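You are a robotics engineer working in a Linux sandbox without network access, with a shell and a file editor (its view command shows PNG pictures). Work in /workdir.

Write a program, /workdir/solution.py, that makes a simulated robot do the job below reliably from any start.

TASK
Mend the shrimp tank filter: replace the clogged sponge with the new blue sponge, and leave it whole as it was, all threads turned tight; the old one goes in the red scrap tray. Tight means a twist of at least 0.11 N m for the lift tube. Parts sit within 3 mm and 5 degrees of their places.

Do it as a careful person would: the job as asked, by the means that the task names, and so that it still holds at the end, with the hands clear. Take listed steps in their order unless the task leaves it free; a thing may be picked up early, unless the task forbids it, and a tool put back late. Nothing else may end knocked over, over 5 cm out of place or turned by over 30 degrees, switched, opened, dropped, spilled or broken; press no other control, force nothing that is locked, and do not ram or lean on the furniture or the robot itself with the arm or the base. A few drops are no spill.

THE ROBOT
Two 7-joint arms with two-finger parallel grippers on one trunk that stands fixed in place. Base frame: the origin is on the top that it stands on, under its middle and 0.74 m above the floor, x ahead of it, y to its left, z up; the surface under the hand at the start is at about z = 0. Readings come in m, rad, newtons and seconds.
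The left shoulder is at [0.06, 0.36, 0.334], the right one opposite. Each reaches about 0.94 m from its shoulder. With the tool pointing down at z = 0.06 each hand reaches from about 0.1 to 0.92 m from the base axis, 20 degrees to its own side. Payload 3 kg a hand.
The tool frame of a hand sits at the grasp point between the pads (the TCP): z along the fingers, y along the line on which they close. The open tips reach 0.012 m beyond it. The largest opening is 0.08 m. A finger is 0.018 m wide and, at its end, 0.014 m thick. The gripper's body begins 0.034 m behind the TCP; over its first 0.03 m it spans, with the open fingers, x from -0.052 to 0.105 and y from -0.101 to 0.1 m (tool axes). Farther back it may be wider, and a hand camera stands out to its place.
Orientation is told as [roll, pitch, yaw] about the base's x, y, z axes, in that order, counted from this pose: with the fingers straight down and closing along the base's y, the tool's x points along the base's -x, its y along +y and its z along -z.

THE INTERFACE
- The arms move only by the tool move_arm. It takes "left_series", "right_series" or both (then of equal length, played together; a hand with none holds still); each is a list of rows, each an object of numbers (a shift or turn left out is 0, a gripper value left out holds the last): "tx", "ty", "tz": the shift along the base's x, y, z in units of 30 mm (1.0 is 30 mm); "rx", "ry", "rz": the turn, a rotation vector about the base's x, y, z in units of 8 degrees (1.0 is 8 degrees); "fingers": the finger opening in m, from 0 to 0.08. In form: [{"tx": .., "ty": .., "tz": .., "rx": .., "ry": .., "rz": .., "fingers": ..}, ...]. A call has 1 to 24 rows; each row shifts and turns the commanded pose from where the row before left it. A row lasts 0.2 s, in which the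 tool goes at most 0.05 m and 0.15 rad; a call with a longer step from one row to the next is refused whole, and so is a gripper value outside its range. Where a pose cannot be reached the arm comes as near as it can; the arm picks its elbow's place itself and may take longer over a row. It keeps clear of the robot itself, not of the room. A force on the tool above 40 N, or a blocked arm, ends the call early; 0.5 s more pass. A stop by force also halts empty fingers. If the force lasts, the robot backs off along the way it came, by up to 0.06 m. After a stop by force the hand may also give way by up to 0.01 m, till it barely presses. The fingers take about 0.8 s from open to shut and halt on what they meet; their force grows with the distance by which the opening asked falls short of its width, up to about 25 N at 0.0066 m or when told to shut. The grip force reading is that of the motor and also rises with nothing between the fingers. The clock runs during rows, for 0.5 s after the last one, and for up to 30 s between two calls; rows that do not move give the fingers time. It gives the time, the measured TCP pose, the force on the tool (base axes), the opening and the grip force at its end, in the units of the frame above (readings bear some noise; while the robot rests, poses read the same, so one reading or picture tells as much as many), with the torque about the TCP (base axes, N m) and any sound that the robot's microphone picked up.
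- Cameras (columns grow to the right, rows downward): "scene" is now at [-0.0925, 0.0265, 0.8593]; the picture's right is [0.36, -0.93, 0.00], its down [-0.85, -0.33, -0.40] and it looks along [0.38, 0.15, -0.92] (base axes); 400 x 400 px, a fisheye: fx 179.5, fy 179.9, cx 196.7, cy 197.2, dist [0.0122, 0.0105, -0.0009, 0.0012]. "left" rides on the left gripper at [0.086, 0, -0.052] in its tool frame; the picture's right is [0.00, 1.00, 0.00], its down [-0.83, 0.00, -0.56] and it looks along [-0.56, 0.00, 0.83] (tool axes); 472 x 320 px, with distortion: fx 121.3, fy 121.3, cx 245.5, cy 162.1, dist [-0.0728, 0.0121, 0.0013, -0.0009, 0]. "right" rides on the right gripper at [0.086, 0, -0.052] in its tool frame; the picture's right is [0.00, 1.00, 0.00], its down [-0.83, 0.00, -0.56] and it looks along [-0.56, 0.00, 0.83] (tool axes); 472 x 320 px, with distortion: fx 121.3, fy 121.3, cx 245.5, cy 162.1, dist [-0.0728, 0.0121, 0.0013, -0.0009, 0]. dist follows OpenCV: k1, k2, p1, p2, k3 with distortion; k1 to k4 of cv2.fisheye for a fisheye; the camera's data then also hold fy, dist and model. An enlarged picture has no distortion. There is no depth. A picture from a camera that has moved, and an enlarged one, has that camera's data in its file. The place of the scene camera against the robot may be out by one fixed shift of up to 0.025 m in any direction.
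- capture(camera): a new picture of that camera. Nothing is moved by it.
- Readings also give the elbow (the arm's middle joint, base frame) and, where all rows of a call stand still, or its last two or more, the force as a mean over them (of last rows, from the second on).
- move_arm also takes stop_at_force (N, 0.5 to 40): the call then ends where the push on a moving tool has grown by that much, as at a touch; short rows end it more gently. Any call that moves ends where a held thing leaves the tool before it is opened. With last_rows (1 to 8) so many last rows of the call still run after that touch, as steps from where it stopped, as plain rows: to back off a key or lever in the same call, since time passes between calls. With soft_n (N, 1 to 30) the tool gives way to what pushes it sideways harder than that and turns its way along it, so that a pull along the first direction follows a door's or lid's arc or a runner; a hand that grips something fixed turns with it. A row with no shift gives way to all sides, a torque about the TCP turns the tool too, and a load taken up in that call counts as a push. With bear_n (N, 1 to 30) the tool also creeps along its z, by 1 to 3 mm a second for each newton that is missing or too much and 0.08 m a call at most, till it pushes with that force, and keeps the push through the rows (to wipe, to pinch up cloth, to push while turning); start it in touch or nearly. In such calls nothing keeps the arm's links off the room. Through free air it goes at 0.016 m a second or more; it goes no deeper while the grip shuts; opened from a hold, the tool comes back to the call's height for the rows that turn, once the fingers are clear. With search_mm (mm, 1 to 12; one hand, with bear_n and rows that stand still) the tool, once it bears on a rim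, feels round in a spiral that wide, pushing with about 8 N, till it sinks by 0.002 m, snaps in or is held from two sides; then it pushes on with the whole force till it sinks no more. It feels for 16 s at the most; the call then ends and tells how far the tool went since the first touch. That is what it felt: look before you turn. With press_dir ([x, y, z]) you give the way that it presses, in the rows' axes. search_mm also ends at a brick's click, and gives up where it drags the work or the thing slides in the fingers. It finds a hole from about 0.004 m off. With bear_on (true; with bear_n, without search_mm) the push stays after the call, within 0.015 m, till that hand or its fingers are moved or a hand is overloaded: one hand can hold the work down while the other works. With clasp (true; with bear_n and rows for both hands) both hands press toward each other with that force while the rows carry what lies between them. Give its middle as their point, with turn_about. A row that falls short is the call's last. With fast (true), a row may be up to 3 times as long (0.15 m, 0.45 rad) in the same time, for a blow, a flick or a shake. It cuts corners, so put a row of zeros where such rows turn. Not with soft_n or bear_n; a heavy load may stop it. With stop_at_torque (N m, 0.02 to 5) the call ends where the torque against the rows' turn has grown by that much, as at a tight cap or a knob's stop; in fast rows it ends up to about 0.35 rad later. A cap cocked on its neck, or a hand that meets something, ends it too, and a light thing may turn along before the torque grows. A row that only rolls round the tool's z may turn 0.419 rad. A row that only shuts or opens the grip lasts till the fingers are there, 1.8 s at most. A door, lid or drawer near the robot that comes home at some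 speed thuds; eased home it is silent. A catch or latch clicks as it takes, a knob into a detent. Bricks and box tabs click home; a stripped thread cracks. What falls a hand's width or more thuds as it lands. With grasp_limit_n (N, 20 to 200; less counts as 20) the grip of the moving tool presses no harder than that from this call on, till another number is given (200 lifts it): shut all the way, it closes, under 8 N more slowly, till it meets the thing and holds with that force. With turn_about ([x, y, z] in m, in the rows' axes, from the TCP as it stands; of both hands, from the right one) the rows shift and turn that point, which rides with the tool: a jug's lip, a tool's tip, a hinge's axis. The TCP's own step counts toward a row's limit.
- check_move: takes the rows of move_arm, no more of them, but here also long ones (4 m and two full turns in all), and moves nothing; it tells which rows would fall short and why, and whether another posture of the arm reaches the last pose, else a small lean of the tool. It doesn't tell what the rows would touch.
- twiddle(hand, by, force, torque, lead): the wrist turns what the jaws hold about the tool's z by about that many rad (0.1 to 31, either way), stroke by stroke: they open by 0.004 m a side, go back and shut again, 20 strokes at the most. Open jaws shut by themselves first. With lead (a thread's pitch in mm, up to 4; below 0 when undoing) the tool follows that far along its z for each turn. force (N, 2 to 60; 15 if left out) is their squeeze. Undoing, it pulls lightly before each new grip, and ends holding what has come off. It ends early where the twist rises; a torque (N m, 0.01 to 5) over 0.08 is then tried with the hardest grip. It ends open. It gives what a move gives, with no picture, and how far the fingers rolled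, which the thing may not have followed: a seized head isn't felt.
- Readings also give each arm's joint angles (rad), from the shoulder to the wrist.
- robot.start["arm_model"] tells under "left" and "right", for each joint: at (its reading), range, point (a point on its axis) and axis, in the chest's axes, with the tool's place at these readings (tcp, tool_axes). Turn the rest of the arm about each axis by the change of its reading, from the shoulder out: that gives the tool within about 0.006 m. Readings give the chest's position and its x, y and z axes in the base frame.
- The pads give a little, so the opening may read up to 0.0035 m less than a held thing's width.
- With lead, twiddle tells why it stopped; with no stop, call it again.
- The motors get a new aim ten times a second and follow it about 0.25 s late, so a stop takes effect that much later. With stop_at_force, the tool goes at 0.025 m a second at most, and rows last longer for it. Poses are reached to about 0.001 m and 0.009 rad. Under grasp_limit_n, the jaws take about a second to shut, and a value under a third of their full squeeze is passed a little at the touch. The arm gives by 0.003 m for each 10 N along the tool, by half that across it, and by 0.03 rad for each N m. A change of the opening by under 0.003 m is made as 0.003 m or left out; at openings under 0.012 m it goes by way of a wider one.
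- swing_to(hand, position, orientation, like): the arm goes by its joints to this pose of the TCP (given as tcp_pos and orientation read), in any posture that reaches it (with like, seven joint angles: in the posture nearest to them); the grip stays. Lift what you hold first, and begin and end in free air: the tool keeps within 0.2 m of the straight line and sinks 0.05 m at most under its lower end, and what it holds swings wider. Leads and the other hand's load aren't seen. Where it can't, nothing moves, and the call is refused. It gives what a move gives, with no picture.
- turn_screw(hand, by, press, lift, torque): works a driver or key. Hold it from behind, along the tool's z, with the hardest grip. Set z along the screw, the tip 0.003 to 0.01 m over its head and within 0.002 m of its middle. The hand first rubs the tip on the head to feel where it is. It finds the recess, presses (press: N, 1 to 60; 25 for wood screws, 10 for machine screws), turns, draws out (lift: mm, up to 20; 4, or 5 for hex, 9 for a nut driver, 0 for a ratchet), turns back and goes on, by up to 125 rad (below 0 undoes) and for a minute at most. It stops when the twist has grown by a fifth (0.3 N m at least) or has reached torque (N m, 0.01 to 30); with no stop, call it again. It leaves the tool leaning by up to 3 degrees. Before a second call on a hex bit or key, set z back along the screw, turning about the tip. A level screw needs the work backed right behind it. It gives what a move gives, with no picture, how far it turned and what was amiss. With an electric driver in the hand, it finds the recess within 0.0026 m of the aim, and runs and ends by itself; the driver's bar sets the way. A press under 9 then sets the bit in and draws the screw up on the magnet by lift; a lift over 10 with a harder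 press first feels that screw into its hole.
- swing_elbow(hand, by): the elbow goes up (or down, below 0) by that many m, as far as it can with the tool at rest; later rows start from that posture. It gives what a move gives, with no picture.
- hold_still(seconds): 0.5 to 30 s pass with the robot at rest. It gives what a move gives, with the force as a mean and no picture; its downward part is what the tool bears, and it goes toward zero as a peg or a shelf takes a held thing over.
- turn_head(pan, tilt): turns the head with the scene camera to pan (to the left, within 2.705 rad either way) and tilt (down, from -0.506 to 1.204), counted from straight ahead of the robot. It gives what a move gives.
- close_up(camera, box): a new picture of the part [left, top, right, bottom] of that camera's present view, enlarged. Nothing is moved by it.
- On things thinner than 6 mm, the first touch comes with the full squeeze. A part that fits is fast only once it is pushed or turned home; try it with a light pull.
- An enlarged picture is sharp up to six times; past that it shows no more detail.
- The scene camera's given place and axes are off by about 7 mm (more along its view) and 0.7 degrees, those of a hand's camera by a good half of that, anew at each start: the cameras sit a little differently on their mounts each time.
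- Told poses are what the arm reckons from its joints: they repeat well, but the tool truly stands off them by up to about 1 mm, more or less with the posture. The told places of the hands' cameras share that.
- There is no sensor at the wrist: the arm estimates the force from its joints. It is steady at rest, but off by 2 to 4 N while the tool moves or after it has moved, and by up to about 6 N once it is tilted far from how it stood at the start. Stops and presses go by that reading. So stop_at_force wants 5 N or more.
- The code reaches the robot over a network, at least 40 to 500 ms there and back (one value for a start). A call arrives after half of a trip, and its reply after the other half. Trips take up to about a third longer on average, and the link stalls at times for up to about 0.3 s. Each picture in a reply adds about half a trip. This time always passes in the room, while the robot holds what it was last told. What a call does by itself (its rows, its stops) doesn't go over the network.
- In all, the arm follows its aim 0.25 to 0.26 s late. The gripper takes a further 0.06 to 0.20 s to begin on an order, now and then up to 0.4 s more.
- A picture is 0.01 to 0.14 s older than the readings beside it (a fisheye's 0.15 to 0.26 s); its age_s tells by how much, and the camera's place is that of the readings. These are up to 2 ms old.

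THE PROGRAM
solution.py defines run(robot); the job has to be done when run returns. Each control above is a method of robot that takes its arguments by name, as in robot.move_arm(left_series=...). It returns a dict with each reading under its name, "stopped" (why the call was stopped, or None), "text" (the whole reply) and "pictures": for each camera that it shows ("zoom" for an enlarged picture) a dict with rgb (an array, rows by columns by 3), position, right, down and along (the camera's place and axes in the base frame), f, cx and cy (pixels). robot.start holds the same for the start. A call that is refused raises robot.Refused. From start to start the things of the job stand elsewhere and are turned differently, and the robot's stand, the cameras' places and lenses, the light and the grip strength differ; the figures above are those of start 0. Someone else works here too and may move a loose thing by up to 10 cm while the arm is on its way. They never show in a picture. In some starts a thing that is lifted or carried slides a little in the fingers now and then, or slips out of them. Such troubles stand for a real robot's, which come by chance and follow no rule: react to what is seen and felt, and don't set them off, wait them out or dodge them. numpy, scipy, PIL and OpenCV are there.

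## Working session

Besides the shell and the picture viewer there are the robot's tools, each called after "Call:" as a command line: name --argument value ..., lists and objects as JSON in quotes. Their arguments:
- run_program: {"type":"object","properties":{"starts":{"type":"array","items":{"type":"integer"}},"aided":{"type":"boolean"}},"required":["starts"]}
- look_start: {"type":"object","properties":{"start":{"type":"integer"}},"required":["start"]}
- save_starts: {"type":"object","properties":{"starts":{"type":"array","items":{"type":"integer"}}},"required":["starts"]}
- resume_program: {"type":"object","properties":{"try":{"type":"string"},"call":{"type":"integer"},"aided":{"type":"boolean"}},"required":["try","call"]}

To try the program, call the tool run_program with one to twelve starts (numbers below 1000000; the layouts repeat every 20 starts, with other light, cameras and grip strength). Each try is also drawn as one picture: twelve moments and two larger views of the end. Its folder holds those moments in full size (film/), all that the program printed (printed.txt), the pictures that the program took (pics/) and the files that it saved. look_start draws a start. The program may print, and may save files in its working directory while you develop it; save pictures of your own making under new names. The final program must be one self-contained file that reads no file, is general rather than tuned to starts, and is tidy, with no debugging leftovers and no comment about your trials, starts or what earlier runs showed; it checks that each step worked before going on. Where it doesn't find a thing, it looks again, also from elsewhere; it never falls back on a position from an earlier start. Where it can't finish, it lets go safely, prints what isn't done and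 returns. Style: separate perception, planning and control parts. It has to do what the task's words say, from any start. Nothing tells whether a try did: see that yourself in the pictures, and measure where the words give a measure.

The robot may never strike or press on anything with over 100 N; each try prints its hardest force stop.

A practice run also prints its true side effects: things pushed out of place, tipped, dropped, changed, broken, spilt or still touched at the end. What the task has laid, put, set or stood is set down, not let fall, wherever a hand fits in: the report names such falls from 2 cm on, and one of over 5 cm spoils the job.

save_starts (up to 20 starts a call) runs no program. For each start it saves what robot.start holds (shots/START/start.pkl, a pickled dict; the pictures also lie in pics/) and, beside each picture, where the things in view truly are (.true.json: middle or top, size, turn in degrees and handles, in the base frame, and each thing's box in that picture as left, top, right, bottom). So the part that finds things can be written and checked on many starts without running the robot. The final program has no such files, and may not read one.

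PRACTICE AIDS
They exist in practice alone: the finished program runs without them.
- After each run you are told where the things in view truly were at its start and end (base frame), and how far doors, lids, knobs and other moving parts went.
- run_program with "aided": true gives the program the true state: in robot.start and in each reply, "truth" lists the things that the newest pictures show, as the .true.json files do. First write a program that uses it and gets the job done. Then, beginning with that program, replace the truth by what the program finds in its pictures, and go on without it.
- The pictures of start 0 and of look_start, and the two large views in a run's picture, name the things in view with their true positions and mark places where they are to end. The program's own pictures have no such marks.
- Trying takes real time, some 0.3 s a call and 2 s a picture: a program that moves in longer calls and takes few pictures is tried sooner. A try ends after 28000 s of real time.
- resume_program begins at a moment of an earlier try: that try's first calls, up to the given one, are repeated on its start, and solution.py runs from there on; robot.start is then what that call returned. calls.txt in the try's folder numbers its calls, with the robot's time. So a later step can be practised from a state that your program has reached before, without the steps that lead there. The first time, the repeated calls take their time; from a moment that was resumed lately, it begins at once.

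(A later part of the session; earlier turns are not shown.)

```bash
cd /workdir && cat src/a_head.py src/f_job.py
```

```text
"""Mends the shrimp tank filter with the right arm.

The lift tube is unscrewed, the top plate and the white sponge are laid aside, the clogged sponge goes
into the scrap tray, and the filter is built up again round the blue sponge and screwed tight.
Everything is found with the right hand's camera. Lengths are in m, angles in rad, in the base frame.
"""
import math
from collections import namedtuple
from functools import partial
from itertools import islice

import cv2
import numpy as np
from scipy import ndimage
from scipy.optimize import least_squares
from scipy.spatial.transform import Rotation

# ======================================================================================
# The things and the hand
# ======================================================================================

UP = np.array([0.0, 0.0, 1.0])
deg = math.radians

# A turned shape about its z axis. Solids are (bore, radius, bottom, top), rims (radius, height).
Shape = namedtuple("Shape", "solids rims")
# How a part is taken: the TCP's height over its underside and distance short of its axis, the hand's
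# tilt, and the opening to come with, to hold with on the stem and to carry with.
Grip = namedtuple("Grip", "height short tilt wide on_stem carry")
# A part of the filter; seat is the height of its underside when it is in its place.
Part = namedtuple("Part", "name colour radius height seat soft shape grip")
# A shape in the room: the middle of its underside, and its axes as columns.
Body = namedtuple("Body", "shape pos axes")
# The hand: the TCP, the azimuth of the tool's x, and the fingers' tilt from straight down toward it.
Pose = namedtuple("Pose", "pos heading tilt")
# The scrap tray: its middle on the table and the azimuth of its long side.
Tray = namedtuple("Tray", "pos azimuth")

BORE = 0.009
STEM_TOP = 0.136
SHOULDER = 0.120
THREAD_LEAD = 0.003 / (2 * math.pi)
THREAD_LENGTH = 0.009
TRAY_HALF = np.array([0.07, 0.06])
TRAY_RIM, TRAY_FLOOR = 0.03, 0.004


def sponge(name, colour, height, seat, grip_height):
    low, high = 0.001, height - 0.001
    shape = Shape(((BORE, 0.028, low, high),), ((0.028, low), (0.028, high), (BORE, 0.0), (BORE, height)))
    return Part(name, colour, 0.028, height, seat, True, shape,
                Grip(grip_height, 0.003, deg(45), 0.08, 0.0506, 0.046))


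OLD = sponge("clogged sponge", "brown", 0.036, 0.044, 0.021)
NEW = sponge("blue sponge", "blue", 0.036, 0.044, 0.021)
WHITE = sponge("white sponge", "white", 0.026, 0.080, 0.018)
PLATE = Part("top plate", "black", 0.028, 0.016, 0.106, False,
             Shape(((BORE, 0.028, 0.0, 0.004), (BORE, 0.015, 0.004, 0.016)),
                   ((0.028, 0.0), (0.028, 0.004), (0.015, 0.016), (BORE, 0.016))),
             Grip(0.0185, 0.0, 0.0, 0.06, 0.0, 0.0))
TUBE = Part("lift tube", "green", 0.016, 0.070, 0.122, False,
            Shape(((0.0, 0.016, 0.0, 0.0175), (0.0, 0.0105, 0.0175, 0.070)),
                  ((0.016, 0.0), (0.016, 0.0175), (0.0105, 0.070), (0.0075, 0.070))),
            Grip(0.048, 0.0, 0.0, 0.05, 0.0, 0.0))
FOOT = Shape(((0.0, 0.0575, 0.004, 0.0065), (0.0, 0.028, 0.020, 0.040), (0.0, 0.008, 0.040, SHOULDER),
              (0.0, 0.0057, SHOULDER, 0.135)),
             ((0.0575, 0.0065), (0.028, 0.040), (0.008, SHOULDER), (0.0051, STEM_TOP)))
REBUILT = (NEW, WHITE, PLATE, TUBE)


class Setback(Exception):
    """A step went wrong in a way that a new look and a new attempt may mend."""


def wrap(angle):
    return (angle + math.pi) % (2 * math.pi) - math.pi


def level(azimuth):
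    return np.array([math.cos(azimuth), math.sin(azimuth), 0.0])


def turned(rotvec):
    return Rotation.from_rotvec(rotvec).as_matrix()


def span(a, b):
    """The distance between points as seen from above."""
    return np.linalg.norm((np.asarray(a) - b)[..., :2], axis=-1)


def tool_axes(heading, tilt):
    x = math.cos(tilt) * level(heading) + math.sin(tilt) * UP
    z = math.sin(tilt) * level(heading) - math.cos(tilt) * UP
    return np.column_stack([x, np.cross(z, x), z])


def standing(shape, pos):
    return Body(shape, np.asarray(pos, float), np.eye(3))


def middle(part, body):
    return body.pos + body.axes[:, 2] * part.height / 2


def lean_of(body):
    return math.acos(np.clip(body.axes[2, 2], -1, 1))


def hull_points(body):
    """Points all round the outside of a body."""
    a = np.linspace(0, 2 * math.pi, 16, endpoint=False)
    rings = [np.c_[r * np.cos(a), r * np.sin(a), np.full(len(a), z)]
             for _, r, bottom, top in body.shape.solids for z in (bottom, (bottom + top) / 2, top)]
    return body.pos + np.vstack(rings) @ body.axes.T


def hand_boxes(opening):
    """Boxes round the fingers, palm, camera and wrist, as x, y and z ranges in the tool frame."""
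    half = opening / 2
    boxes = []
    for side in (-1, 1):
        boxes.append(((-0.009, 0.009), sorted((side * half, side * (half + 0.014))), (-0.010, 0.012)))
        boxes.append(((-0.011, 0.011), sorted((side * half, side * (half + 0.028))), (-0.034, -0.010)))
    boxes += [((-0.020, 0.020), (-0.103, 0.103), (-0.060, -0.034)),
              ((-0.030, 0.030), (-0.103, 0.103), (-0.100, -0.060)),
              ((-0.052, -0.028), (-0.017, 0.017), (-0.085, -0.047)),
              ((0.020, 0.073), (-0.015, 0.015), (-0.085, -0.060)),
              ((0.073, 0.108), (-0.022, 0.022), (-0.085, -0.049)),
              ((-0.046, 0.046), (-0.090, 0.090), (-0.140, -0.100)),
              ((-0.060, 0.060), (-0.060, 0.060), (-0.270, -0.140))]
    return np.array(boxes)



PRESS = 0.0085  # aiming this far into the tube pushes the foot on the table with about 15 N, so that it cannot turn
SPREAD = 0.28  # the share of that by which the pushing arm strays outward
SOFT_GRIP = 22  # N: with this grip the fingers slip on the tube at about 0.25 N m, twice the twist that is asked
STALL_TORQUE = 0.25
TUBE_CLEAR = 0.04
NUDGES = [np.zeros(3)] + [r * level(a) for r, count in ((0.0013, 5), (0.0026, 8))
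                          for a in np.linspace(0, 2 * math.pi, count, endpoint=False)]


class Job(Hand):
    """The steps of the job. The next one is always chosen from what is known, so any can be taken again."""

    def __init__(self, robot):
        super().__init__(robot)
        self.robot = robot
        self.far_views = []
        self.calibrated = False
        self.twists = None
        self.cocked = False
        self.checked = False

    def next_step(self):
        world, hold = self.world, self.world.hold
        if not world.mapped:
            return self.survey
        if not self.all_found():
            return self.search
        if not self.calibrated:
            return self.calibrate
        wanted = next((part for part in REBUILT if part not in world.stack), None) if world.scrapped() else None
        if hold:
            if hold.part is OLD:
                return self.scrap
            return self.mount if hold.part is wanted and fit_for_stem(world, hold) else self.park
        if TUBE in world.stack and (OLD in world.stack or self.cocked):
            return self.unscrew
        caught = [part for part, body in world.loose.items() if world.on_stem(body.pos)]
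        if caught or wanted or not world.scrapped():
            return partial(self.take, caught[0] if caught else world.stack[-1] if OLD in world.stack else wanted or OLD)
        if not world.tight:
            return self.tighten
        return None if self.checked else self.inspect

    # ---- getting to know the scene

    def survey(self):
        world, arms = self.world, self.arms
        arms.draw_in_left(world.left_shoulder)
        arms.stow_left(deg(-40))
        for k, pose in enumerate(LOOKOUTS + FURTHER_LOOKOUTS):
            if (k < len(LOOKOUTS) or not self.all_found()) and self.visit(pose):
                wide = self.eye.wide()
                world.table.add(wide)
                self.spot_missing(wide)
                if world.filter is not None:
                    view, match = self.match_filter(world.filter, 0.016)
                    if match.score > GOOD_MATCH:
                        self.far_views.append(view)
        if not self.all_found():
            raise Setback("not everything is to be seen")
        world.draw_map()
        away = world.filter - world.left_shoulder
        arms.stow_left(math.atan2(away[1], away[0]))

    def search(self):
        self.rise(max(0.0, 0.25 - self.arms.pos[2]), speed=0.12)
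        for pose in [self.arms.aim] + LOOKOUTS + FURTHER_LOOKOUTS:
            if self.visit(pose):
                if not self.world.filter_moved:
                    for part in self.world.missing():
                        self.spot_on_stem(part)
                self.spot_missing(self.eye.wide())
                if self.all_found():
                    return
        raise Setback("not everything is to be seen")

    def calibrate(self):
        """Looks at the filter from all round, to learn how the camera sits on the hand."""
        world = self.world
        low, high = self.twist_range()
        views = []
        for heading in (high, (low + high) / 2, low):
            if not self.visit(Pose(world.filter + UP * 0.225, heading, 0.0)):
                raise Setback("there is no way round the filter")
            world.table.add(self.eye.wide())
            views.append(self.eye.close(world.filter_bodies(), 0.012))
        mount, matches = fit_mount(views + self.far_views, world.filter_bodies())
        if min(match.score for match in matches[:3]) < GOOD_MATCH:
            world.filter_moved, self.far_views = True, []
            raise Setback("the views of the filter do not agree")
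        self.eye.mount, world.filter, self.calibrated = mount, matches[2].body.pos * [1, 1, 0], True
        world.draw_map()

    def twist_range(self):
        """The least and the greatest heading between which the hand can turn the tube."""
        world = self.world
        if self.twists is None or span(self.twists[0], world.filter) > 0.012:
            tried = world.bearing(world.filter) + np.radians(np.arange(90, 351, 20))
            poses = [placing(usual_hold(TUBE), world.filter + UP * TUBE.seat, heading) for heading in tried]
            labels, count = ndimage.label([
                world.clearance(placed_points(hand_points(TUBE.grip.wide), pose), (FOOT,)) > 0.003
                and self.route(raised(pose, 0.06), [pose]) is not None for pose in poses])
            run = tried[labels == np.bincount(labels[labels > 0]).argmax()] if count else []
            if len(run) < 4:
                raise Setback("there is no room to turn the tube")
            self.twists = world.filter, run[0] + deg(10), run[-1] - deg(10)
        return self.twists[1:]

    # ---- the thread

    def measure_tube(self):
        """Measures where the stem is and how far up its thread the tube stands."""
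        world = self.world
        match = self.match_on_stem(self.check_filter(), TUBE, TUBE.seat + world.tube_rise)
        if match.score < GOOD_MATCH:
            world.stack.remove(TUBE)
            raise Setback("the tube is not on the stem")
        world.tube_rise = match.body.pos[2] - TUBE.seat

    def grip_tube(self, heading, limit=FULL_GRIP):
        """Takes a new grip on the tube, true to the stem's axis."""
        world, arms = self.world, self.arms

        def pose():
            return placing(usual_hold(TUBE), world.filter + UP * (TUBE.seat + world.tube_rise), heading)

        if np.linalg.norm(arms.pos - pose().pos) > 0.008:
            if not self.visit(raised(pose(), 0.055)):
                raise Setback("there is no way to the tube")
            arms.fingers(TUBE.grip.wide)
            self.measure_tube()
            self.go(raised(pose(), 0.055))
            self.lower(pose())
        else:
            self.go(pose()._replace(heading=arms.aim.heading))
            self.go(pose(), spin=1.9)
        self.measure_tube()
        if span(arms.pos, world.filter) > 0.0006:
            self.go(pose(), within=0.0007)
        arms.fingers(0.0, limit)
        if not 0.017 < arms.opening < 0.024:
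            raise Setback("the fingers have missed the tube")

    def twist(self, heading, spin, press=PRESS, **options):
        """Turns the gripped tube along its thread, with a push that keeps the foot still.

        Tells whether it was stopped, and how far the push has slid the fingers down the tube.
        """
        world, arms = self.world, self.arms
        hold, start, height = world.hold or usual_hold(TUBE), arms.aim, arms.pos[2]
        foot = start.pos + tool_axes(start.heading, start.tilt) @ hold.offset
        foot = foot - press * (UP + SPREAD * level(world.bearing(world.filter)))
        path = np.linspace(start.heading, heading, 2 + int(abs(heading - start.heading) / spin / ROW_TIME))
        poses = [placing(hold, foot + UP * THREAD_LEAD * (h - start.heading), h) for h in path]
        stop = arms.line(poses[0], speed=0.025) or arms.play(poses[1:], **options)
        if not stop:
            arms.line(poses[-1]._replace(pos=arms.pos + UP * 0.0003))
        travel = THREAD_LEAD * (arms.aim.heading - start.heading)
        world.tube_rise = np.clip(world.tube_rise + travel, -0.001, THREAD_LENGTH)
        return bool(stop), height + travel - arms.pos[2]

    def let_go_of_tube(self):
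        self.arms.fingers(TUBE_CLEAR, self.arms.limit)
        self.arms.sync()
        self.world.hold = None

    def unscrew(self):
        world, arms = self.world, self.arms
        low, high = self.twist_range()
        world.tight = False
        needed = (THREAD_LENGTH - world.tube_rise) / THREAD_LEAD + deg(100)
        for stroke in range(1, math.ceil((needed + deg(1000)) / (high - low)) + 1):
            self.grip_tube(low)
            load = arms.weigh()
            stopped, _ = self.twist(high, 1.2)
            if not stopped and stroke * (high - low) > needed and self.tube_comes_off(load):
                return
            self.let_go_of_tube()
        raise Setback("the tube does not come off")

    def tube_comes_off(self, load):
        """Pulls lightly, and goes on to lift the tube if the filter neither weighs on it nor comes along."""
        world, arms = self.world, self.arms
        start = arms.aim
        arms.line(raised(start, 0.004), speed=0.01)
        if arms.weigh() > load - 4.0:
            arms.line(raised(start, 0.012), speed=0.02)
            world.stack.remove(TUBE)
            world.hold = usual_hold(TUBE)
            bodies = world.filter_bodies()
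            view = self.eye.close(bodies, 0.006)
            down, up = (fit_level(view, moved(bodies, UP * lift), 0.003, self.held()) for lift in (0.0, 0.010))
            if down.score > up.score:
                self.cocked = False
                self.lift_clear()
                return True
            world.stack.append(TUBE)
        arms.line(start, speed=0.01)
        return False

    def screw_on(self, low):
        """One stroke down the thread. Tells whether the tube has come to stand so fast that the fingers slip on it."""
        world, arms = self.world, self.arms
        while arms.aim.heading > low + deg(3):
            free = max(deg(40), (world.tube_rise - 0.0012) / THREAD_LEAD)
            press = PRESS / 2 if world.hold else PRESS
            stopped, slid = self.twist(max(low, arms.aim.heading - free), 0.65, press, stop_at_torque=STALL_TORQUE)
            if (stopped or slid > 0.0015) and not world.hold:
                if arms.aim.heading < low + deg(12):
                    break
                if self.twist(arms.aim.heading - deg(20), 0.4)[1] > 0.0009:
                    return True
            elif stopped:
                break
        return False

    def tighten(self):
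        """Screws the tube down, stroke by stroke, and sees each time how far it has come."""
        world, arms = self.world, self.arms
        low, high = self.twist_range()
        idle = 0.0
        for _ in range(30):
            if not world.hold:
                self.grip_tube(high, SOFT_GRIP)
            before, start = world.tube_rise, arms.aim.heading
            fast = self.screw_on(low)
            swept = start - arms.aim.heading
            self.let_go_of_tube()
            self.measure_tube()
            idle = idle + swept if before - world.tube_rise < 0.4 * swept * THREAD_LEAD else 0.0
            if world.tube_rise < 0.003 and (fast or idle > deg(400)):
                world.tight = True
                self.rise(0.055)
                return
            if fast or idle > deg(700):
                break
        self.cocked = True
        raise Setback("the tube does not run down its thread")

    # ---- taking and leaving

    def lower(self, pose):
        if not self.line(pose, stop_at_force=8):
            raise Setback("the hand met something on its way down")
        self.go(pose)

    def touch_down(self, pose):
        """Lowers the held part, gently at the last, until it rests at about this pose."""
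        if not self.line(raised(pose, 0.004), stop_at_force=8) and self.arms.pos[2] > pose.pos[2] + 0.008:
            raise Setback(f"the {self.world.hold.part.name} met something on its way down")
        self.line(raised(pose, -0.001 if self.world.hold.part.soft else -0.002), speed=0.005, stop_at_force=6)

    def release(self, rise):
        part, self.world.hold = self.world.hold.part, None
        self.arms.fingers(release_opening(part))
        self.rise(rise)

    def lift_clear(self):
        """Lifts the held part clear of the stem or the table, and sees that it is still there."""
        for _ in range(3):
            (body,) = self.held()
            floor = STEM_TOP + 0.01 if span(body.pos, self.world.filter) < 0.03 else 0.02
            short = floor - hull_points(body)[:, 2].min()
            if short > 0:
                self.rise(short, speed=0.04)
            self.check_hold()
            if short < 0.003:
                return

    def measure(self, part, body, reach):
        """Looks at a part that is about to be taken and returns where it is now."""
        world = self.world
        if part in world.stack:
            self.check_filter()
            return standing(part.shape, world.filter + UP * part.seat)
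        if world.on_stem(body.pos):
            match = self.match_on_stem(self.eye.close([body], reach), part, body.pos[2])
        else:
            match = self.match_part(part, middle(part, body), reach)
        if match.score < GOOD_MATCH:
            del world.loose[part]
            raise Setback(f"the {part.name} is not where it was")
        world.loose[part] = match.body
        return match.body

    def take(self, part):
        world, arms = self.world, self.arms
        body = world.loose.get(part) or standing(part.shape, world.filter + UP * part.seat)
        on_stem = world.on_stem(body.pos)
        rise = max(0.05, STEM_TOP + 0.01 - body.pos[2]) if on_stem else 0.05
        rank = partial(rank_poses, world, cloud=hand_points(part.grip.wide), rise=rise, without=(part, FOOT)[:1 + on_stem])
        pose = None
        if lean_of(body) < deg(8):
            pose = self.approach(rank(upright_options(world, usual_hold(part), body.pos)), rise, part.grip.wide)
        if pose is None and not on_stem:
            pose = self.approach(rank(rescue_options(world, part, body)), rise, part.grip.wide)
        if pose is None:
            raise Setback(f"there is no way to the {part.name}")
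        arms.fingers(part.grip.wide)
        self.review()
        for height, reach in ((rise, 0.014), (0.0, 0.008))[:2 - on_stem]:
            last, body = body, self.measure(part, body, reach)
            shift = middle(part, body) - middle(part, last)
            if np.linalg.norm(shift) > reach or body.axes[:, 2] @ last.axes[:, 2] < math.cos(deg(12)):
                raise Setback(f"the {part.name} has moved")
            if height or np.linalg.norm(shift) > 0.002:
                pose = pose._replace(pos=pose.pos + shift * [1, 1, 0])
                self.go(raised(pose, height), within=0.0008)
                self.lower(pose)
        if part.soft and on_stem:
            arms.pinch(part.grip.on_stem)
        else:
            arms.fingers(part.grip.carry)
        world.hold = hold_of(part, body, arms.pos, arms.frame)
        world.loose.pop(part, None)
        if part in world.stack:
            world.stack.remove(part)
        if part.soft and on_stem:
            self.draw_off(pose)
        self.lift_clear()

    def draw_off(self, start):
        """Draws a sponge up the shank in a grip too light to clamp it there, and then takes it firmly."""
        world, arms, part = self.world, self.arms, self.world.hold.part
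        for _ in range(4):
            short = SHOULDER + 0.011 - self.held()[0].pos[2]
            if arms.squeeze > CLAMPING:
                break
            if short < 0.009:
                arms.fingers(part.grip.carry)
                if arms.squeeze < CLAMPING:
                    return
                break
            self.line(raised(arms.aim, short), speed=0.08)
            self.check_hold()
        arms.line(start, stop_at_force=8)
        world.hold = None
        raise Setback(f"the {part.name} clings to the stem")

    def set_down(self, pose, floor):
        """Sets the held part down from where it hovers over a pose, and sees where it has come to stand."""
        world, part = self.world, self.world.hold.part
        spot = held_body(world.hold, pose.pos, tool_axes(pose.heading, pose.tilt)).pos
        self.review()
        self.check_hold()
        pose = placing(world.hold, spot, pose.heading)
        self.go(raised(pose, max(0.01, self.arms.pos[2] - pose.pos[2])))
        self.touch_down(pose)
        self.release(0.05)
        world.loose[part] = standing(part.shape, np.r_[spot[:2], floor])
        self.measure(part, world.loose[part], 0.008)

    def park(self):
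        world, hold = self.world, self.world.hold
        opening = release_opening(hold.part)
        for spot in free_spots(world, hold.part):
            poses = rank_poses(world, upright_options(world, hold, spot), self.cloud(opening), 0.03)
            pose = self.approach(poses, 0.03, opening)
            if pose is not None:
                return self.set_down(pose, 0.0)
        raise Setback(f"there is no place for the {hold.part.name}")

    def scrap(self):
        world = self.world
        poses = rank_poses(world, tray_options(world, world.hold), self.cloud(release_opening(OLD)), 0.0, least=0.001)
        pose = self.approach(poses, 0.045)
        if pose is None:
            if abs(world.hold.tilt) > deg(25):
                return self.park()
            raise Setback("there is no way into the tray")
        self.set_down(pose, TRAY_FLOOR)

    def feel_down(self, heading, top, bottom):
        """Takes the held part's underside down the stem between two heights, trying round about if it catches."""
        world = self.world
        for nudge in NUDGES:
            self.go(placing(world.hold, world.filter + nudge + UP * top, heading), within=0.0007, speed=0.02)
            free = self.line(placing(world.hold, world.filter + nudge + UP * bottom, heading), speed=0.01, stop_at_force=6)
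            if world.hold.part.soft or not free:
                self.check_hold()
            if free and self.held()[0].pos[2] < bottom + 0.0035:
                return nudge
            self.rise(max(0.0, top - self.held()[0].pos[2]), speed=0.02)
            if not fit_for_stem(world, world.hold):
                break
        raise Setback(f"the {world.hold.part.name} does not go on the stem")

    def lead_down(self, heading):
        """Eases the grip on a sponge while it rests on the stem's shoulder, and wiggles it on and down the shank."""
        world, arms, hold = self.world, self.arms, self.world.hold
        arms.line(placing(hold, world.filter + 0.003 * level(heading) + UP * (SHOULDER - 0.0005), heading), speed=0.02)
        arms.fingers(hold.part.grip.on_stem)
        sway = 0.0012 * level(heading + math.pi / 2)
        arms.play([placing(hold, world.filter + sway * math.sin(k * math.pi / 2) + UP * (SHOULDER - 0.001 * k), heading)
                   for k in range(9)])
        match = self.match_hold()
        if match.score > GOOD_MATCH + 0.05 and match.body.pos[2] < SHOULDER - 0.003 and arms.squeeze < CLAMPING:
            seat = placing(hold, world.filter + UP * hold.part.seat, heading)
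            for _ in range(3):
                if arms.line(seat, stop_at_force=8) != "slip":
                    break

    def mount(self):
        world, arms, part = self.world, self.arms, self.world.hold.part
        above = STEM_TOP + 0.008
        rise = above - part.seat
        options = upright_options(world, world.hold, world.filter + UP * part.seat)
        if part is TUBE:
            options = [(placing(world.hold, world.filter + UP * part.seat, self.twist_range()[1]), 0.0)]
        poses = rank_poses(world, options, hand_points(release_opening(part)), rise, (FOOT,))
        pose = next((p for p in poses[:12] if self.route(raised(p, rise), [p]) is not None), None)
        if pose is None:
            raise Setback(f"there is no way to the stem for the {part.name}")
        hover = raised(pose, rise)
        sidesteps = [0.06 * level(pose.heading + deg(a)) for a in (180, 135, 225, 90, 270)] if part.soft else []
        if not any(self.visit(hover._replace(pos=hover.pos + step)) for step in sidesteps + [np.zeros(3)]):
            raise Setback(f"there is no way to the stem for the {part.name}")
        self.check_hold()
        self.review()
        self.check_filter()
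        if not self.visit(placing(world.hold, world.filter + UP * above, pose.heading)):
            raise Setback(f"there is no way to the stem for the {part.name}")
        self.check_hold()
        if not fit_for_stem(world, world.hold):
            return
        if part is TUBE:
            nudge = self.feel_down(pose.heading, above, STEM_TOP - 0.0025)
            self.touch_down(placing(world.hold, world.filter + nudge + UP * (part.seat + THREAD_LENGTH), pose.heading))
            world.stack.append(TUBE)
            world.tube_rise = THREAD_LENGTH
            return self.tighten()
        if part.soft:
            self.feel_down(pose.heading, above, SHOULDER + 0.006)
            self.lead_down(pose.heading)
        else:
            nudge = self.feel_down(pose.heading, above, SHOULDER - 0.007)
            self.touch_down(placing(world.hold, world.filter + nudge + UP * part.seat, pose.heading))
        self.release(max(0.03, pose.pos[2] + rise - arms.pos[2]))
        self.spot_on_stem(part)
        if part not in world.stack:
            raise Setback(f"the {part.name} is not in its place")

    # ---- the end, and setbacks

    def inspect(self):
        """Stands clear, and sees that the filter is whole and the clogged sponge still in the tray."""
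        if not any(self.visit(pose) for pose in LOOKOUTS):
            raise Setback("there is no way to stand clear")
        self.review()
        self.check_filter()
        self.checked = True

    def back_off(self):
        """After a setback: frees the hand and lifts it to where it can look about."""
        world, arms = self.world, self.arms
        arms.sync()
        if world.hold and (world.hold.part in world.stack or (world.hold.part.soft and arms.squeeze > CLAMPING)):
            world.hold = None
        if world.hold:
            self.lift_clear()
            return
        arms.fingers(min(0.08, max(0.05, arms.opening + 0.016)))
        near_filter = world.filter is not None and span(arms.pos, world.filter) < 0.06
        self.rise(max(0.0, (0.225 if near_filter else 0.11) - arms.pos[2]))

    def undone(self):
        world = self.world
        left = [] if world.scrapped() else ["the clogged sponge is not in the scrap tray"]
        left += [f"the {part.name} is not in its place" for part in REBUILT if part not in world.stack]
        return left + ([] if world.tight else ["the lift tube is not tightened over the new sponge"])

    def give_up(self):
        """Leaves nothing in the hand."""
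        try:
            if self.world.hold:
                self.park()
        except (Setback, self.robot.Refused):
            self.arms.sync()
            if self.world.hold:
                self.arms.line(raised(self.arms.aim, 0.002 - hull_points(self.held()[0])[:, 2].min()), stop_at_force=6)
                self.arms.fingers(0.08)
                self.arms.line(raised(self.arms.aim, 0.08))

    def do(self):
        setbacks, shaken = 0, False
        for _ in range(120):
            step = self.back_off if shaken else self.next_step()
            if step is None or setbacks > 24:
                break
            try:
                step()
                shaken = False
            except (Setback, self.robot.Refused) as setback:
                print(f"Setback: {setback}.")
                setbacks, shaken = setbacks + 1, True
        if self.undone():
            self.give_up()
            print("Not done: " + "; ".join(self.undone()) + ".")
        else:
            print("The filter is mended and the clogged sponge is in the scrap tray.")


def run(robot):
    Job(robot).do()
```

```bash
cd /workdir && cat src/d_arm.py src/e_look.py
```

```text
# ======================================================================================
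# Control
# ======================================================================================

FINGERS_DOWN = np.diag([-1.0, 1.0, -1.0])
ROW_TIME = 0.2
FULL_GRIP = 200
CLAMPING = 9.0  # N: a squeeze over this tells that the jaws have met something hard


def row(shift, turn=(0.0, 0.0, 0.0)):
    values = np.r_[shift / 0.03, np.degrees(turn) / 8]
    return dict(zip(("tx", "ty", "tz", "rx", "ry", "rz"), map(float, values)))


def kind_of_stop(text):
    if not text:
        return None
    return "slip" if "left the tool" in text else "torque" if "torque" in text else "push"


class Arms:
    """Moves the right hand by poses, and keeps the left arm out of its way."""

    def __init__(self, robot):
        self.robot = robot
        self.reading = robot.start
        self.limit = FULL_GRIP
        self.sync(math.pi)

    @property
    def pos(self):
        return np.array(self.reading["right_tcp_pos"])

    @property
    def frame(self):
        return Rotation.from_euler("xyz", self.reading["right_orientation"]).as_matrix() @ FINGERS_DOWN

    @property
    def opening(self):
        return self.reading["right_opening"]

    @property
    def squeeze(self):
        return self.reading["right_finger_force"]

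    def weigh(self):
        """The upward force on the hand at rest."""
        self.reading = self.robot.hold_still(seconds=0.5)
        return self.reading.get("right_mean force", self.reading["right_force"])[2]

    def sync(self, near=None):
        """Takes the measured pose as the one aimed at, with the heading counted from near."""
        near = self.aim.heading if near is None else near
        frame = self.aim_frame = self.frame
        self.aim = Pose(self.pos, near + wrap(math.atan2(frame[0, 1], -frame[1, 1]) - near),
                        math.atan2(frame[2, 0], -frame[2, 2]))

    def rows_through(self, poses):
        rows, pos, frame = [], self.aim.pos, self.aim_frame
        for pose in poses:
            new = tool_axes(pose.heading, pose.tilt)
            rows.append(row(pose.pos - pos, Rotation.from_matrix(new @ frame.T).as_rotvec()))
            pos, frame = pose.pos, new
        return rows

    def can_reach(self, poses):
        steps = []
        for a, b in zip([self.aim] + poses, poses):
            count = 1 + int(turn_between(a, b) / 2.0)
            steps += [between(a, b, (k + 1) / count) for k in range(count)]
        try:
            return "fall short" not in self.robot.check_move(right_series=self.rows_through(steps))["text"]
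        except self.robot.Refused:
            return False

    def play(self, poses, **options):
        """Runs through poses, a row each, and tells the kind of stop if there was one."""
        for first in range(0, len(poses), 24):
            batch = poses[first:first + 24]
            self.reading = self.robot.move_arm(right_series=self.rows_through(batch), **options)
            if self.reading["stopped"]:
                self.sync((self.aim.heading + batch[-1].heading) / 2)
                return kind_of_stop(self.reading["stopped"])
            self.aim, self.aim_frame = batch[-1], tool_axes(batch[-1].heading, batch[-1].tilt)
        return None

    def line(self, goal, speed=0.16, spin=0.65, **options):
        count = 1 + int(max(np.linalg.norm(goal.pos - self.aim.pos) / speed, turn_between(goal, self.aim) / spin) / ROW_TIME)
        steps = np.r_[0.4, np.ones(count), 0.4] if count > 3 else np.ones(count)
        return self.play([between(self.aim, goal, u) for u in np.cumsum(steps) / steps.sum()], **options)

    def miss(self, goal):
        """How far the hand is from a pose, in distance and in angle."""
        turn = Rotation.from_matrix(tool_axes(goal.heading, goal.tilt) @ self.frame.T).magnitude()
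        return np.linalg.norm(goal.pos - self.pos), turn

    def fingers(self, opening, limit=FULL_GRIP):
        options = {} if limit == self.limit else {"grasp_limit_n": limit}
        self.limit = limit
        for _ in range(3):
            self.reading = self.robot.move_arm(right_series=[{"fingers": float(np.clip(opening, 0.0, 0.08))}], **options)
            if not self.reading["stopped"]:
                return
            self.sync()

    def pinch(self, opening):
        """Shuts to an exact opening, trying again where the jaws miss it."""
        asked = opening
        for _ in range(10):
            self.fingers(asked)
            error = self.opening - opening
            if abs(error) < 0.0007 and self.squeeze < CLAMPING / 2:
                return
            asked -= np.clip(error, -0.0002, 0.0002)
            self.fingers(opening + 0.016)
        raise Setback("the jaws do not stop at the opening asked")

    def draw_in_left(self, shoulder):
        shift = shoulder + [0.30, -0.03, 0.17] - self.reading["left_tcp_pos"]
        count = 1 + int(np.linalg.norm(shift) / 0.03)
        self.reading = self.robot.move_arm(left_series=[row(shift / count)] * count)

    def stow_left(self, azimuth):
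        """Stands the left arm upright, with its narrow side toward an azimuth."""
        model = self.robot.start["arm_model"]["left"]
        joints = [-azimuth, -0.25, 0.0, 0.7, 0.0, 1.9, 0.0]
        frame, pos = np.array(model["tool_axes"]).T, np.array(model["tcp"])
        for k in reversed(range(7)):
            turn = turned(np.array(model["axis"][k]) * (joints[k] - model["at"][k]))
            frame, pos = turn @ frame, turn @ (pos - model["point"][k]) + model["point"][k]
        try:
            self.reading = self.robot.swing_to(
                hand="left", position=(pos + self.robot.start["chest position"]).tolist(),
                orientation=Rotation.from_matrix(frame @ FINGERS_DOWN).as_euler("xyz").tolist(), like=joints)
        except self.robot.Refused as refusal:
            print(f"The left arm stays where it is: {refusal}")


class Eye:
    """Takes pictures with the right hand's camera."""

    def __init__(self, robot, arms):
        self.robot, self.arms = robot, arms
        self.mount = np.zeros(6)
        self.first = self.view(robot.start["pictures"]["right"])

    def view(self, picture):
        return View(picture, self.arms.pos, self.arms.frame, self.arms.opening, self.mount)

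    def wide(self):
        return self.view(self.robot.capture(camera="right")["pictures"]["right"])

    def close(self, bodies, margin):
        """An enlarged view of bodies and a margin round them."""
        points = np.vstack([hull_points(body) for body in bodies])
        points = (points[:, None] + margin * np.vstack([np.eye(3)[:2], -np.eye(3)[:2]])).reshape(-1, 3)
        first = self.first
        first.seat_camera(self.mount)
        pixels = first.project(first.tool_pos + (points - self.arms.pos) @ self.arms.frame @ first.tool_frame.T)
        low, high = np.clip(pixels.min(0), 0, first.size), np.clip(pixels.max(0), 0, first.size)
        half = first.size / 2 * np.clip(1.1 * ((high - low) / first.size).max(), 1 / 6, 0.99)
        centre = np.clip((low + high) / 2, half, first.size - half)
        box = [int(v) for v in np.r_[centre - half, centre + half]]
        return self.view(self.robot.close_up(camera="right", box=box)["pictures"]["zoom"])


GOOD_MATCH, SURE_MATCH = 0.55, 0.7
LOOKOUTS = [Pose(np.array([0.40, 0.12, 0.36]), deg(135), deg(15)),
            Pose(np.array([0.36, 0.09, 0.36]), deg(225), deg(15)),
            Pose(np.array([0.24, 0.10, 0.36]), deg(225), deg(15))]
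FURTHER_LOOKOUTS = [Pose(np.array([0.42, -0.15, 0.33]), deg(135), deg(25)),
                    Pose(np.array([0.33, 0.20, 0.33]), deg(150), deg(30)),
                    Pose(np.array([0.25, 0.02, 0.33]), deg(170), deg(35))]


class Hand:
    """Safe moves of the right hand, and the looks that keep the world's picture true."""

    def __init__(self, robot):
        self.arms = Arms(robot)
        self.eye = Eye(robot, self.arms)
        self.world = World(robot.start)

    # ---- moving

    def cloud(self, opening=None):
        return hand_points(max(self.arms.opening, opening or 0.0), self.world.hold)

    def line(self, goal, **options):
        """A straight move; tells whether it got there without a touch. A felt slip is checked by eye."""
        for _ in range(6):
            stop = self.arms.line(goal, **options)
            if stop != "slip":
                return stop is None
            if self.world.hold:
                self.check_hold()
        raise Setback("the grip keeps slipping")

    def go(self, goal, within=0.0012, **options):
        for _ in range(4):
            if not self.line(goal, **options):
                raise Setback("the hand met something")
            distance, turn = self.arms.miss(goal)
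            if distance < within and turn < 0.012:
                return
            self.arms.sync()
        if distance > 0.004 or turn > 0.03:
            raise Setback("the arm fell short")

    def route(self, goal, then=(), opening=None):
        """A clear route to a pose which the arm can follow, and from there through further poses, or None."""
        for route in islice(clear_routes(self.world, self.arms.aim, goal, self.cloud(opening)), 4):
            if self.arms.can_reach([*route, goal, *then]):
                return route
        return None

    def follow(self, route):
        for pose in route:
            self.go(pose, within=0.002, speed=0.12 if self.world.hold else 0.18)

    def visit(self, goal):
        """Goes to a pose if there is a way, and tells whether there was."""
        route = self.route(goal)
        self.follow(route or [])
        return route is not None

    def approach(self, poses, rise, opening=None):
        """Goes to hover over the first of the poses that the arm can reach, and returns it, or None."""
        for pose in poses[:12]:
            route = self.route(raised(pose, rise), [pose], opening)
            if route is not None:
                self.follow(route)
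                return pose
        return None

    def rise(self, height, speed=0.06):
        self.arms.sync()
        self.go(raised(self.arms.aim, height), within=0.003, speed=speed)

    # ---- looking

    def held(self):
        hold = self.world.hold
        return [held_body(hold, self.arms.pos, self.arms.frame)] if hold else []

    def match_hold(self):
        part, (guess,) = self.world.hold.part, self.held()
        view = self.eye.close([guess], 0.006)
        stem = [standing(FOOT, self.world.filter)]
        near = fit_held(view, part, guess, stem)
        if near.score > SURE_MATCH + 0.05:
            return near
        far = fit_held(view, part, guess, stem, wide=True)
        return far if far.score > max(near.score + 0.03, SURE_MATCH) else near

    def check_hold(self):
        """Sees that the part is still in the hand, and how it sits there now."""
        world, arms = self.world, self.arms
        hold, (guess,) = world.hold, self.held()
        part, match = hold.part, self.match_hold()
        if arms.opening < 0.003 or (part.soft and match.score < GOOD_MATCH + 0.05):
            world.hold = None
            raise Setback(f"the {part.name} has slipped from the hand")
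        if match.score > GOOD_MATCH:
            world.hold = hold_of(part, match.body, arms.pos, arms.frame)
            if abs(world.hold.tilt - hold.tilt) < deg(7 if part.soft else 1.5):
                (body,) = moved([guess], middle(part, match.body) - middle(part, guess))
                world.hold = hold_of(part, body, arms.pos, arms.frame)

    def match_filter(self, pos, reach):
        bodies, blockers = self.world.filter_bodies(pos), [*self.world.loose.values(), *self.held()]
        view = self.eye.close(bodies, reach)
        return view, fit_level(view, bodies, reach, blockers)

    def check_filter(self, reach=0.006):
        """Measures the filter's place anew and returns the view."""
        view, match = self.match_filter(self.world.filter, reach)
        if match.score < GOOD_MATCH:
            self.world.filter_moved = True
            raise Setback("the filter is not where it was")
        self.world.filter = match.body.pos * [1, 1, 0]
        return view

    def match_part(self, part, spot, reach):
        spot = np.r_[spot[:2], TRAY_FLOOR * self.world.in_tray(spot)]
        view = self.eye.close([standing(part.shape, spot)], reach + (0.025 if part is TUBE else 0.005))
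        return fit_loose(view, part, spot, reach, self.world.bodies([part]) + self.held())

    def match_on_stem(self, view, part, height):
        """Measures a part that should sit on the stem at about this height."""
        guess = standing(part.shape, self.world.filter + UP * height)
        blockers = [b for b in self.world.filter_bodies() if b.shape is not part.shape]
        shifts = shift_grid(0.004, 0.0005, UP)
        guess = moved([guess], shifts[edge_scores(view, [guess], shifts, 0.0005, blockers).argmax()])[0]
        return fit_level(view, [guess], 0.002, blockers, rise=0.002)

    def spot_filter(self, wide):
        world = self.world
        spots = [s for s in world.table.spots(wide, "grey", 0.05, 0.01) if wide.shows(hull_points(standing(FOOT, s))).mean() > 0.5]
        matches = [fit_level(wide, world.filter_bodies(spot), 0.05, self.held()) for spot in spots[:10]]
        for rough in sorted(matches, key=lambda m: -m.score)[:3]:
            if rough.score > 0.4:
                _, match = self.match_filter(rough.body.pos, 0.01)
                if match.score > GOOD_MATCH:
                    world.filter, world.filter_moved = match.body.pos * [1, 1, 0], False
                    return

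    def spot_part(self, wide, part):
        world = self.world
        taken = [body.pos + body.axes[:, 2] * 0.01 for body in world.loose.values()]
        for spot in world.table.spots(wide, part.colour, part.radius, min(part.height / 2, 0.02))[:4]:
            if all(span(spot, pos) > 0.025 for pos in taken):
                match = self.match_part(part, spot, 0.03 if part is TUBE else 0.016)
                if match.score > GOOD_MATCH + 0.1:
                    world.loose[part] = match.body
                    return

    def spot_on_stem(self, part):
        """Looks whether a part that was lost has stayed on the stem, in its place or caught above it."""
        world = self.world
        if len(world.stack) != (0 if part is OLD else REBUILT.index(part)):
            return
        view = self.eye.close(world.filter_bodies() + [standing(part.shape, world.filter + UP * STEM_TOP)], 0.004)
        heights = (part.seat + THREAD_LENGTH,) if part is TUBE else (part.seat, SHOULDER)
        match = max((self.match_on_stem(view, part, height) for height in heights), key=lambda m: m.score)
        if match.score > GOOD_MATCH:
            if part is TUBE:
                world.tube_rise = match.body.pos[2] - TUBE.seat
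            if part is TUBE or match.body.pos[2] < part.seat + 0.005:
                world.stack.append(part)
            else:
                world.loose[part] = match.body

    def all_found(self):
        world = self.world
        return not (world.filter_moved or world.tray is None or world.missing())

    def spot_missing(self, wide):
        world = self.world
        world.tray = world.tray or world.table.find_tray(wide)
        if world.filter_moved:
            self.spot_filter(wide)
        for part in world.missing():
            self.spot_part(wide, part)

    def review(self):
        """Notices loose things that have been moved, as far as the camera sees from here. Returns the view."""
        world, wide = self.world, self.eye.wide()
        for part, body in list(world.loose.items()):
            centre = middle(part, body)
            points = centre + 0.5 * (hull_points(body) - centre)
            points = points[wide.shows(points, world.bodies([part]) + self.held())]
            if len(points) > 20 and world.table.coloured(wide, "bare", points).mean() > 0.5:
                del world.loose[part]
                self.spot_part(wide, part)
        if world.tray is not None:
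            points = world.tray.pos + shift_grid(0.05, 0.01, level(world.tray.azimuth), level(world.tray.azimuth + math.pi / 2))
            points = points[wide.shows(points, world.bodies() + self.held())] + UP * TRAY_FLOOR
            if len(points) > 20 and world.table.coloured(wide, "bare", points).mean() > 0.15:
                world.tray = world.table.find_tray(wide)
        if not self.all_found():
            raise Setback("something has been moved")
        return wide
```

```bash
cd /workdir && cat src/z_dev.py build.py resume.py && python3 build.py z_dev
```

```text
# ---------------- development wrapper (never part of the final file) ----------------
import pickle, traceback, time
np.set_printoptions(precision=1, suppress=True, linewidth=200)
TN = {TUBE: 'lift tube', PLATE: 'filter top plate', WHITE: 'white sponge', OLD: 'clogged sponge', NEW: 'blue sponge'}
class Spy:
    def __init__(s, robot):
        s.r = robot; s.start = robot.start; s.Refused = robot.Refused; s.truth = {}; s.clock = 0; s.log = []; s.lines = []; s.job = None; s.n = 0; s.tag = []; s.brief = []; s.states = {}
        s.note(robot.start)
    def note(s, r):
        for x in r.get('truth') or []: s.truth[x['name']] = x
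        s.clock = r.get('clock', s.clock)
    def say(s, *a): s.lines.append('%4d %6.1f %s%s' % (s.n, s.clock, ' ' * len(s.tag), ' '.join(map(str, a))))
    def __getattr__(s, name):
        def call(**kw):
            s.n += 1; r = getattr(s.r, name)(**kw); s.note(r)
            if r.get('stopped'): s.say('STOP', name, {k: v for k, v in kw.items() if 'series' not in k}, r['stopped'][:110], r['right_tcp_pos'], r['right_force'])
            for key, c in (r.get('pictures') or {}).items():
                j = s.job; a = j.arms; w = j.world
                s.log.append(dict(tag='/'.join(s.tag), n=s.n, pic={k: v for k, v in c.items() if k != 'rgb'}, jpg=cv2.imencode('.png', c['rgb'])[1], truth=dict(s.truth), fresh=[x['name'] for x in r.get('truth') or []],
                                  pos=a.pos, axes=a.frame, opening=a.opening, held=w.hold and w.hold.part.name, stack=[p.name for p in w.stack], mount=j.eye.mount, filter=w.filter, rise=w.tube_rise))
            return r
        return call
    def t(s, name):
        x = s.truth.get(name); return x and np.array(x['centre'])
    def tb(s, name):
        x = s.truth.get(name); return '' if not x else '[%s y%d t%d]' % (x['centre'], x['yaw'], x['tilt'])
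def mm(v): return np.round(np.asarray(v) * 1000, 1)
PARTS = {p.name: p for p in TN}
def snapshot(job):
    w = job.world; t = w.table; start = {k: v for k, v in job.robot.start.items() if k not in ('truth', 'text')}
    pic = dict(start['pictures']['right']); pic['rgb'] = np.zeros_like(pic['rgb']); start['pictures'] = {'right': pic}
    import zlib
    return zlib.compress(pickle.dumps(dict(start=start, w={k: getattr(w, k) for k in 'mapped filter filter_moved tube_rise tight'.split()}, tray=w.tray and tuple(w.tray), stack=[p.name for p in w.stack],
        loose={p.name: (b.pos, b.axes) for p, b in w.loose.items()}, hold=w.hold and (w.hold.part.name, w.hold.offset, w.hold.tilt), bare=t.bare, room=np.round(t.room * 1000).astype('i2'),
        j={k: getattr(job, k) for k in 'calibrated twists cocked checked'.split()}, mount=job.eye.mount, aim=tuple(job.arms.aim), frame=job.arms.aim_frame, limit=job.arms.limit)))
def restore(spy):
    import zlib, base64
    s = pickle.loads(zlib.decompress(base64.b64decode(STATE))); now = spy.start; spy.start = s['start']; job = Job(spy); w = job.world; t = w.table
    vars(w).update(s['w']); vars(job).update(s['j']); w.tray = s['tray'] and Tray(*s['tray']); w.stack = [PARTS[n] for n in s['stack']]
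    w.loose = {PARTS[n]: Body(PARTS[n].shape, *v) for n, v in s['loose'].items()}; w.hold = s['hold'] and Hold(PARTS[s['hold'][0]], *s['hold'][1:])
    t.bare, t.room = s['bare'], s['room'] / 1000; t.patch = t.cells[(t.bare & (t.room > 0.02)).ravel()][::7]
    job.eye.mount = s['mount']; a = job.arms; a.aim, a.aim_frame, a.limit = Pose(*s['aim']), s['frame'], s['limit']; spy.n = STATE_N
    a.reading = spy.hold_still(seconds=0.5)
    return job
def watch(spy, job):
    w, a = job.world, job.arms
    def err(part, body):
        t = spy.t(TN[part]); return '' if t is None else 'err %s tilt %.0f/%d' % (mm(middle(part, body) - t), math.degrees(lean_of(body)), spy.truth[TN[part]]['tilt'])
    def ferr():
        t = spy.t('sponge filter foot'); return '' if t is None or w.filter is None else 'ferr %s y%d' % (mm((w.filter - t)[:2]), spy.truth['sponge filter foot']['yaw'])
    def rel(p): return p and 'rel %d tilt %d at %s' % (round(math.degrees(p.heading - w.bearing(p.pos))), round(math.degrees(p.tilt)), mm(p.pos))
    def hold():
        h = w.hold
        return h and '%s d%s tilt %.1f op %.4f f%.1f %s' % (h.part.name, mm((h.offset - usual_hold(h.part).offset) @ tool_axes(0, h.part.grip.tilt).T), math.degrees(h.tilt), a.opening, a.squeeze, err(h.part, job.held()[0]))
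    after = dict(lead_down=lambda r, *x: '%s op %.4f f%.1f z %.4f' % (spy.tb(TN[w.hold.part]), a.opening, a.squeeze, a.pos[2]), screw_on=lambda r, *x: r, check_hold=lambda r, *x: hold(), match_filter=lambda r, *x: 'score %.2f' % r[1].score, check_filter=lambda r, *x: ferr(),
                 match_part=lambda r, p, *x: '%s score %.2f %s' % (p.name, r.score, err(p, r.body)), match_on_stem=lambda r, v, p, *x: '%s score %.2f z %.4f %s' % (p.name, r.score, r.body.pos[2], err(p, r.body)),
                 approach=lambda r, *x: rel(r), twist=lambda r, *x: '%s slid %.1f head %d z %.4f F %.1f T %s' % (r[0], 1000 * r[1], math.degrees(a.aim.heading), a.pos[2], a.reading['right_force'][2], a.reading['right_wrist_torque'][2]),
                 measure_tube=lambda r, *x: 'rise %.4f %s' % (w.tube_rise, spy.tb('lift tube')), tube_comes_off=lambda r, *x: r, feel_down=lambda r, *x: mm(r),
                 calibrate=lambda r: '%s %s %s range %s' % (mm(job.eye.mount[:3]), np.round(np.degrees(job.eye.mount[3:]), 2).tolist(), ferr(), np.degrees(np.array(job.twists[1:]) - w.bearing(w.filter))),
                 survey=lambda r: '%s tray %s far %d' % (ferr(), None if spy.t('red scrap tray') is None else mm((w.tray.pos - spy.t('red scrap tray'))[:2]), len(job.far_views)))
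    for name in list(after) + 'search draw_off unscrew tighten take park scrap mount inspect back_off give_up review spot_on_stem spot_part'.split():
        def wrapped(*x, name=name, f=getattr(job, name), **k):
            top = not spy.tag
            if top: spy.states[spy.n] = snapshot(job)
            if top: spy.say('==', name, *[p.name for p in x], w.hold.part.name if w.hold else '')
            spy.tag.append(name)
            try: r = f(*x, **k)
            except BaseException as e:
                if top: spy.say('!!', repr(e)[:200]); spy.brief.append('%s@%d:%s' % (name, spy.n, str(e)[:60]))
                raise
            finally: spy.tag.pop()
            if name in after: spy.say(name, after[name](r, *x))
            return r
        setattr(job, name, wrapped)
    g = globals(); fh = g['fit_held']
    def fit_held2(*x, **k):
        m = fh(*x, **k); spy.say('fit_held', '%.2f' % m.score, 'lean %.1f' % math.degrees(lean_of(m.body)), k or ''); return m
    g['fit_held'] = fit_held2
def run(robot):
    spy = Spy(robot); g = globals(); job = spy.job = restore(spy) if 'STATE' in g else Job(spy); watch(spy, job); g['print'] = lambda *x: spy.say('PRINT', *x)
    try:
        if 'PREPARE' in g: PREPARE(spy, job)
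        job.do()
    except Exception:
        spy.say(traceback.format_exc()); spy.brief.append('CRASH ' + traceback.format_exc()[-300:])
    finally:
        del g['print']
        open('trace.txt', 'w').write('\n'.join(spy.lines) + '\n'); pickle.dump(spy.log, open('log.pkl', 'wb')); pickle.dump(spy.states, open('states.pkl', 'wb'))
        cv2.imwrite('map.png', np.clip(128 + job.world.table.room * 800, 0, 255).astype('u1')[::-1, ::-1])
        print('undone', job.undone(), '|', ' | '.join(spy.brief[:8]))
import sys
parts=['a_head','b1_fit','b2_find','c_plan','d_arm','e_look','f_job']+sys.argv[1:]
open('/workdir/solution.py','w').write(''.join(open('/workdir/src/%s.py'%p).read() for p in parts))
"""python3 resume.py RUN CALL [extra src...]: dev build that restores the job's state of RUN at CALL"""
import sys, pickle, base64, subprocess
run, n = sys.argv[1], int(sys.argv[2])
subprocess.run(['python3', 'build.py', 'z_dev'] + sys.argv[3:])
st = pickle.load(open('runs/%s/states.pkl' % run, 'rb'))
open('solution.py', 'a').write('\nSTATE_N = %d\nSTATE = %r\n' % (n, base64.b64encode(st[n]).decode()))
```

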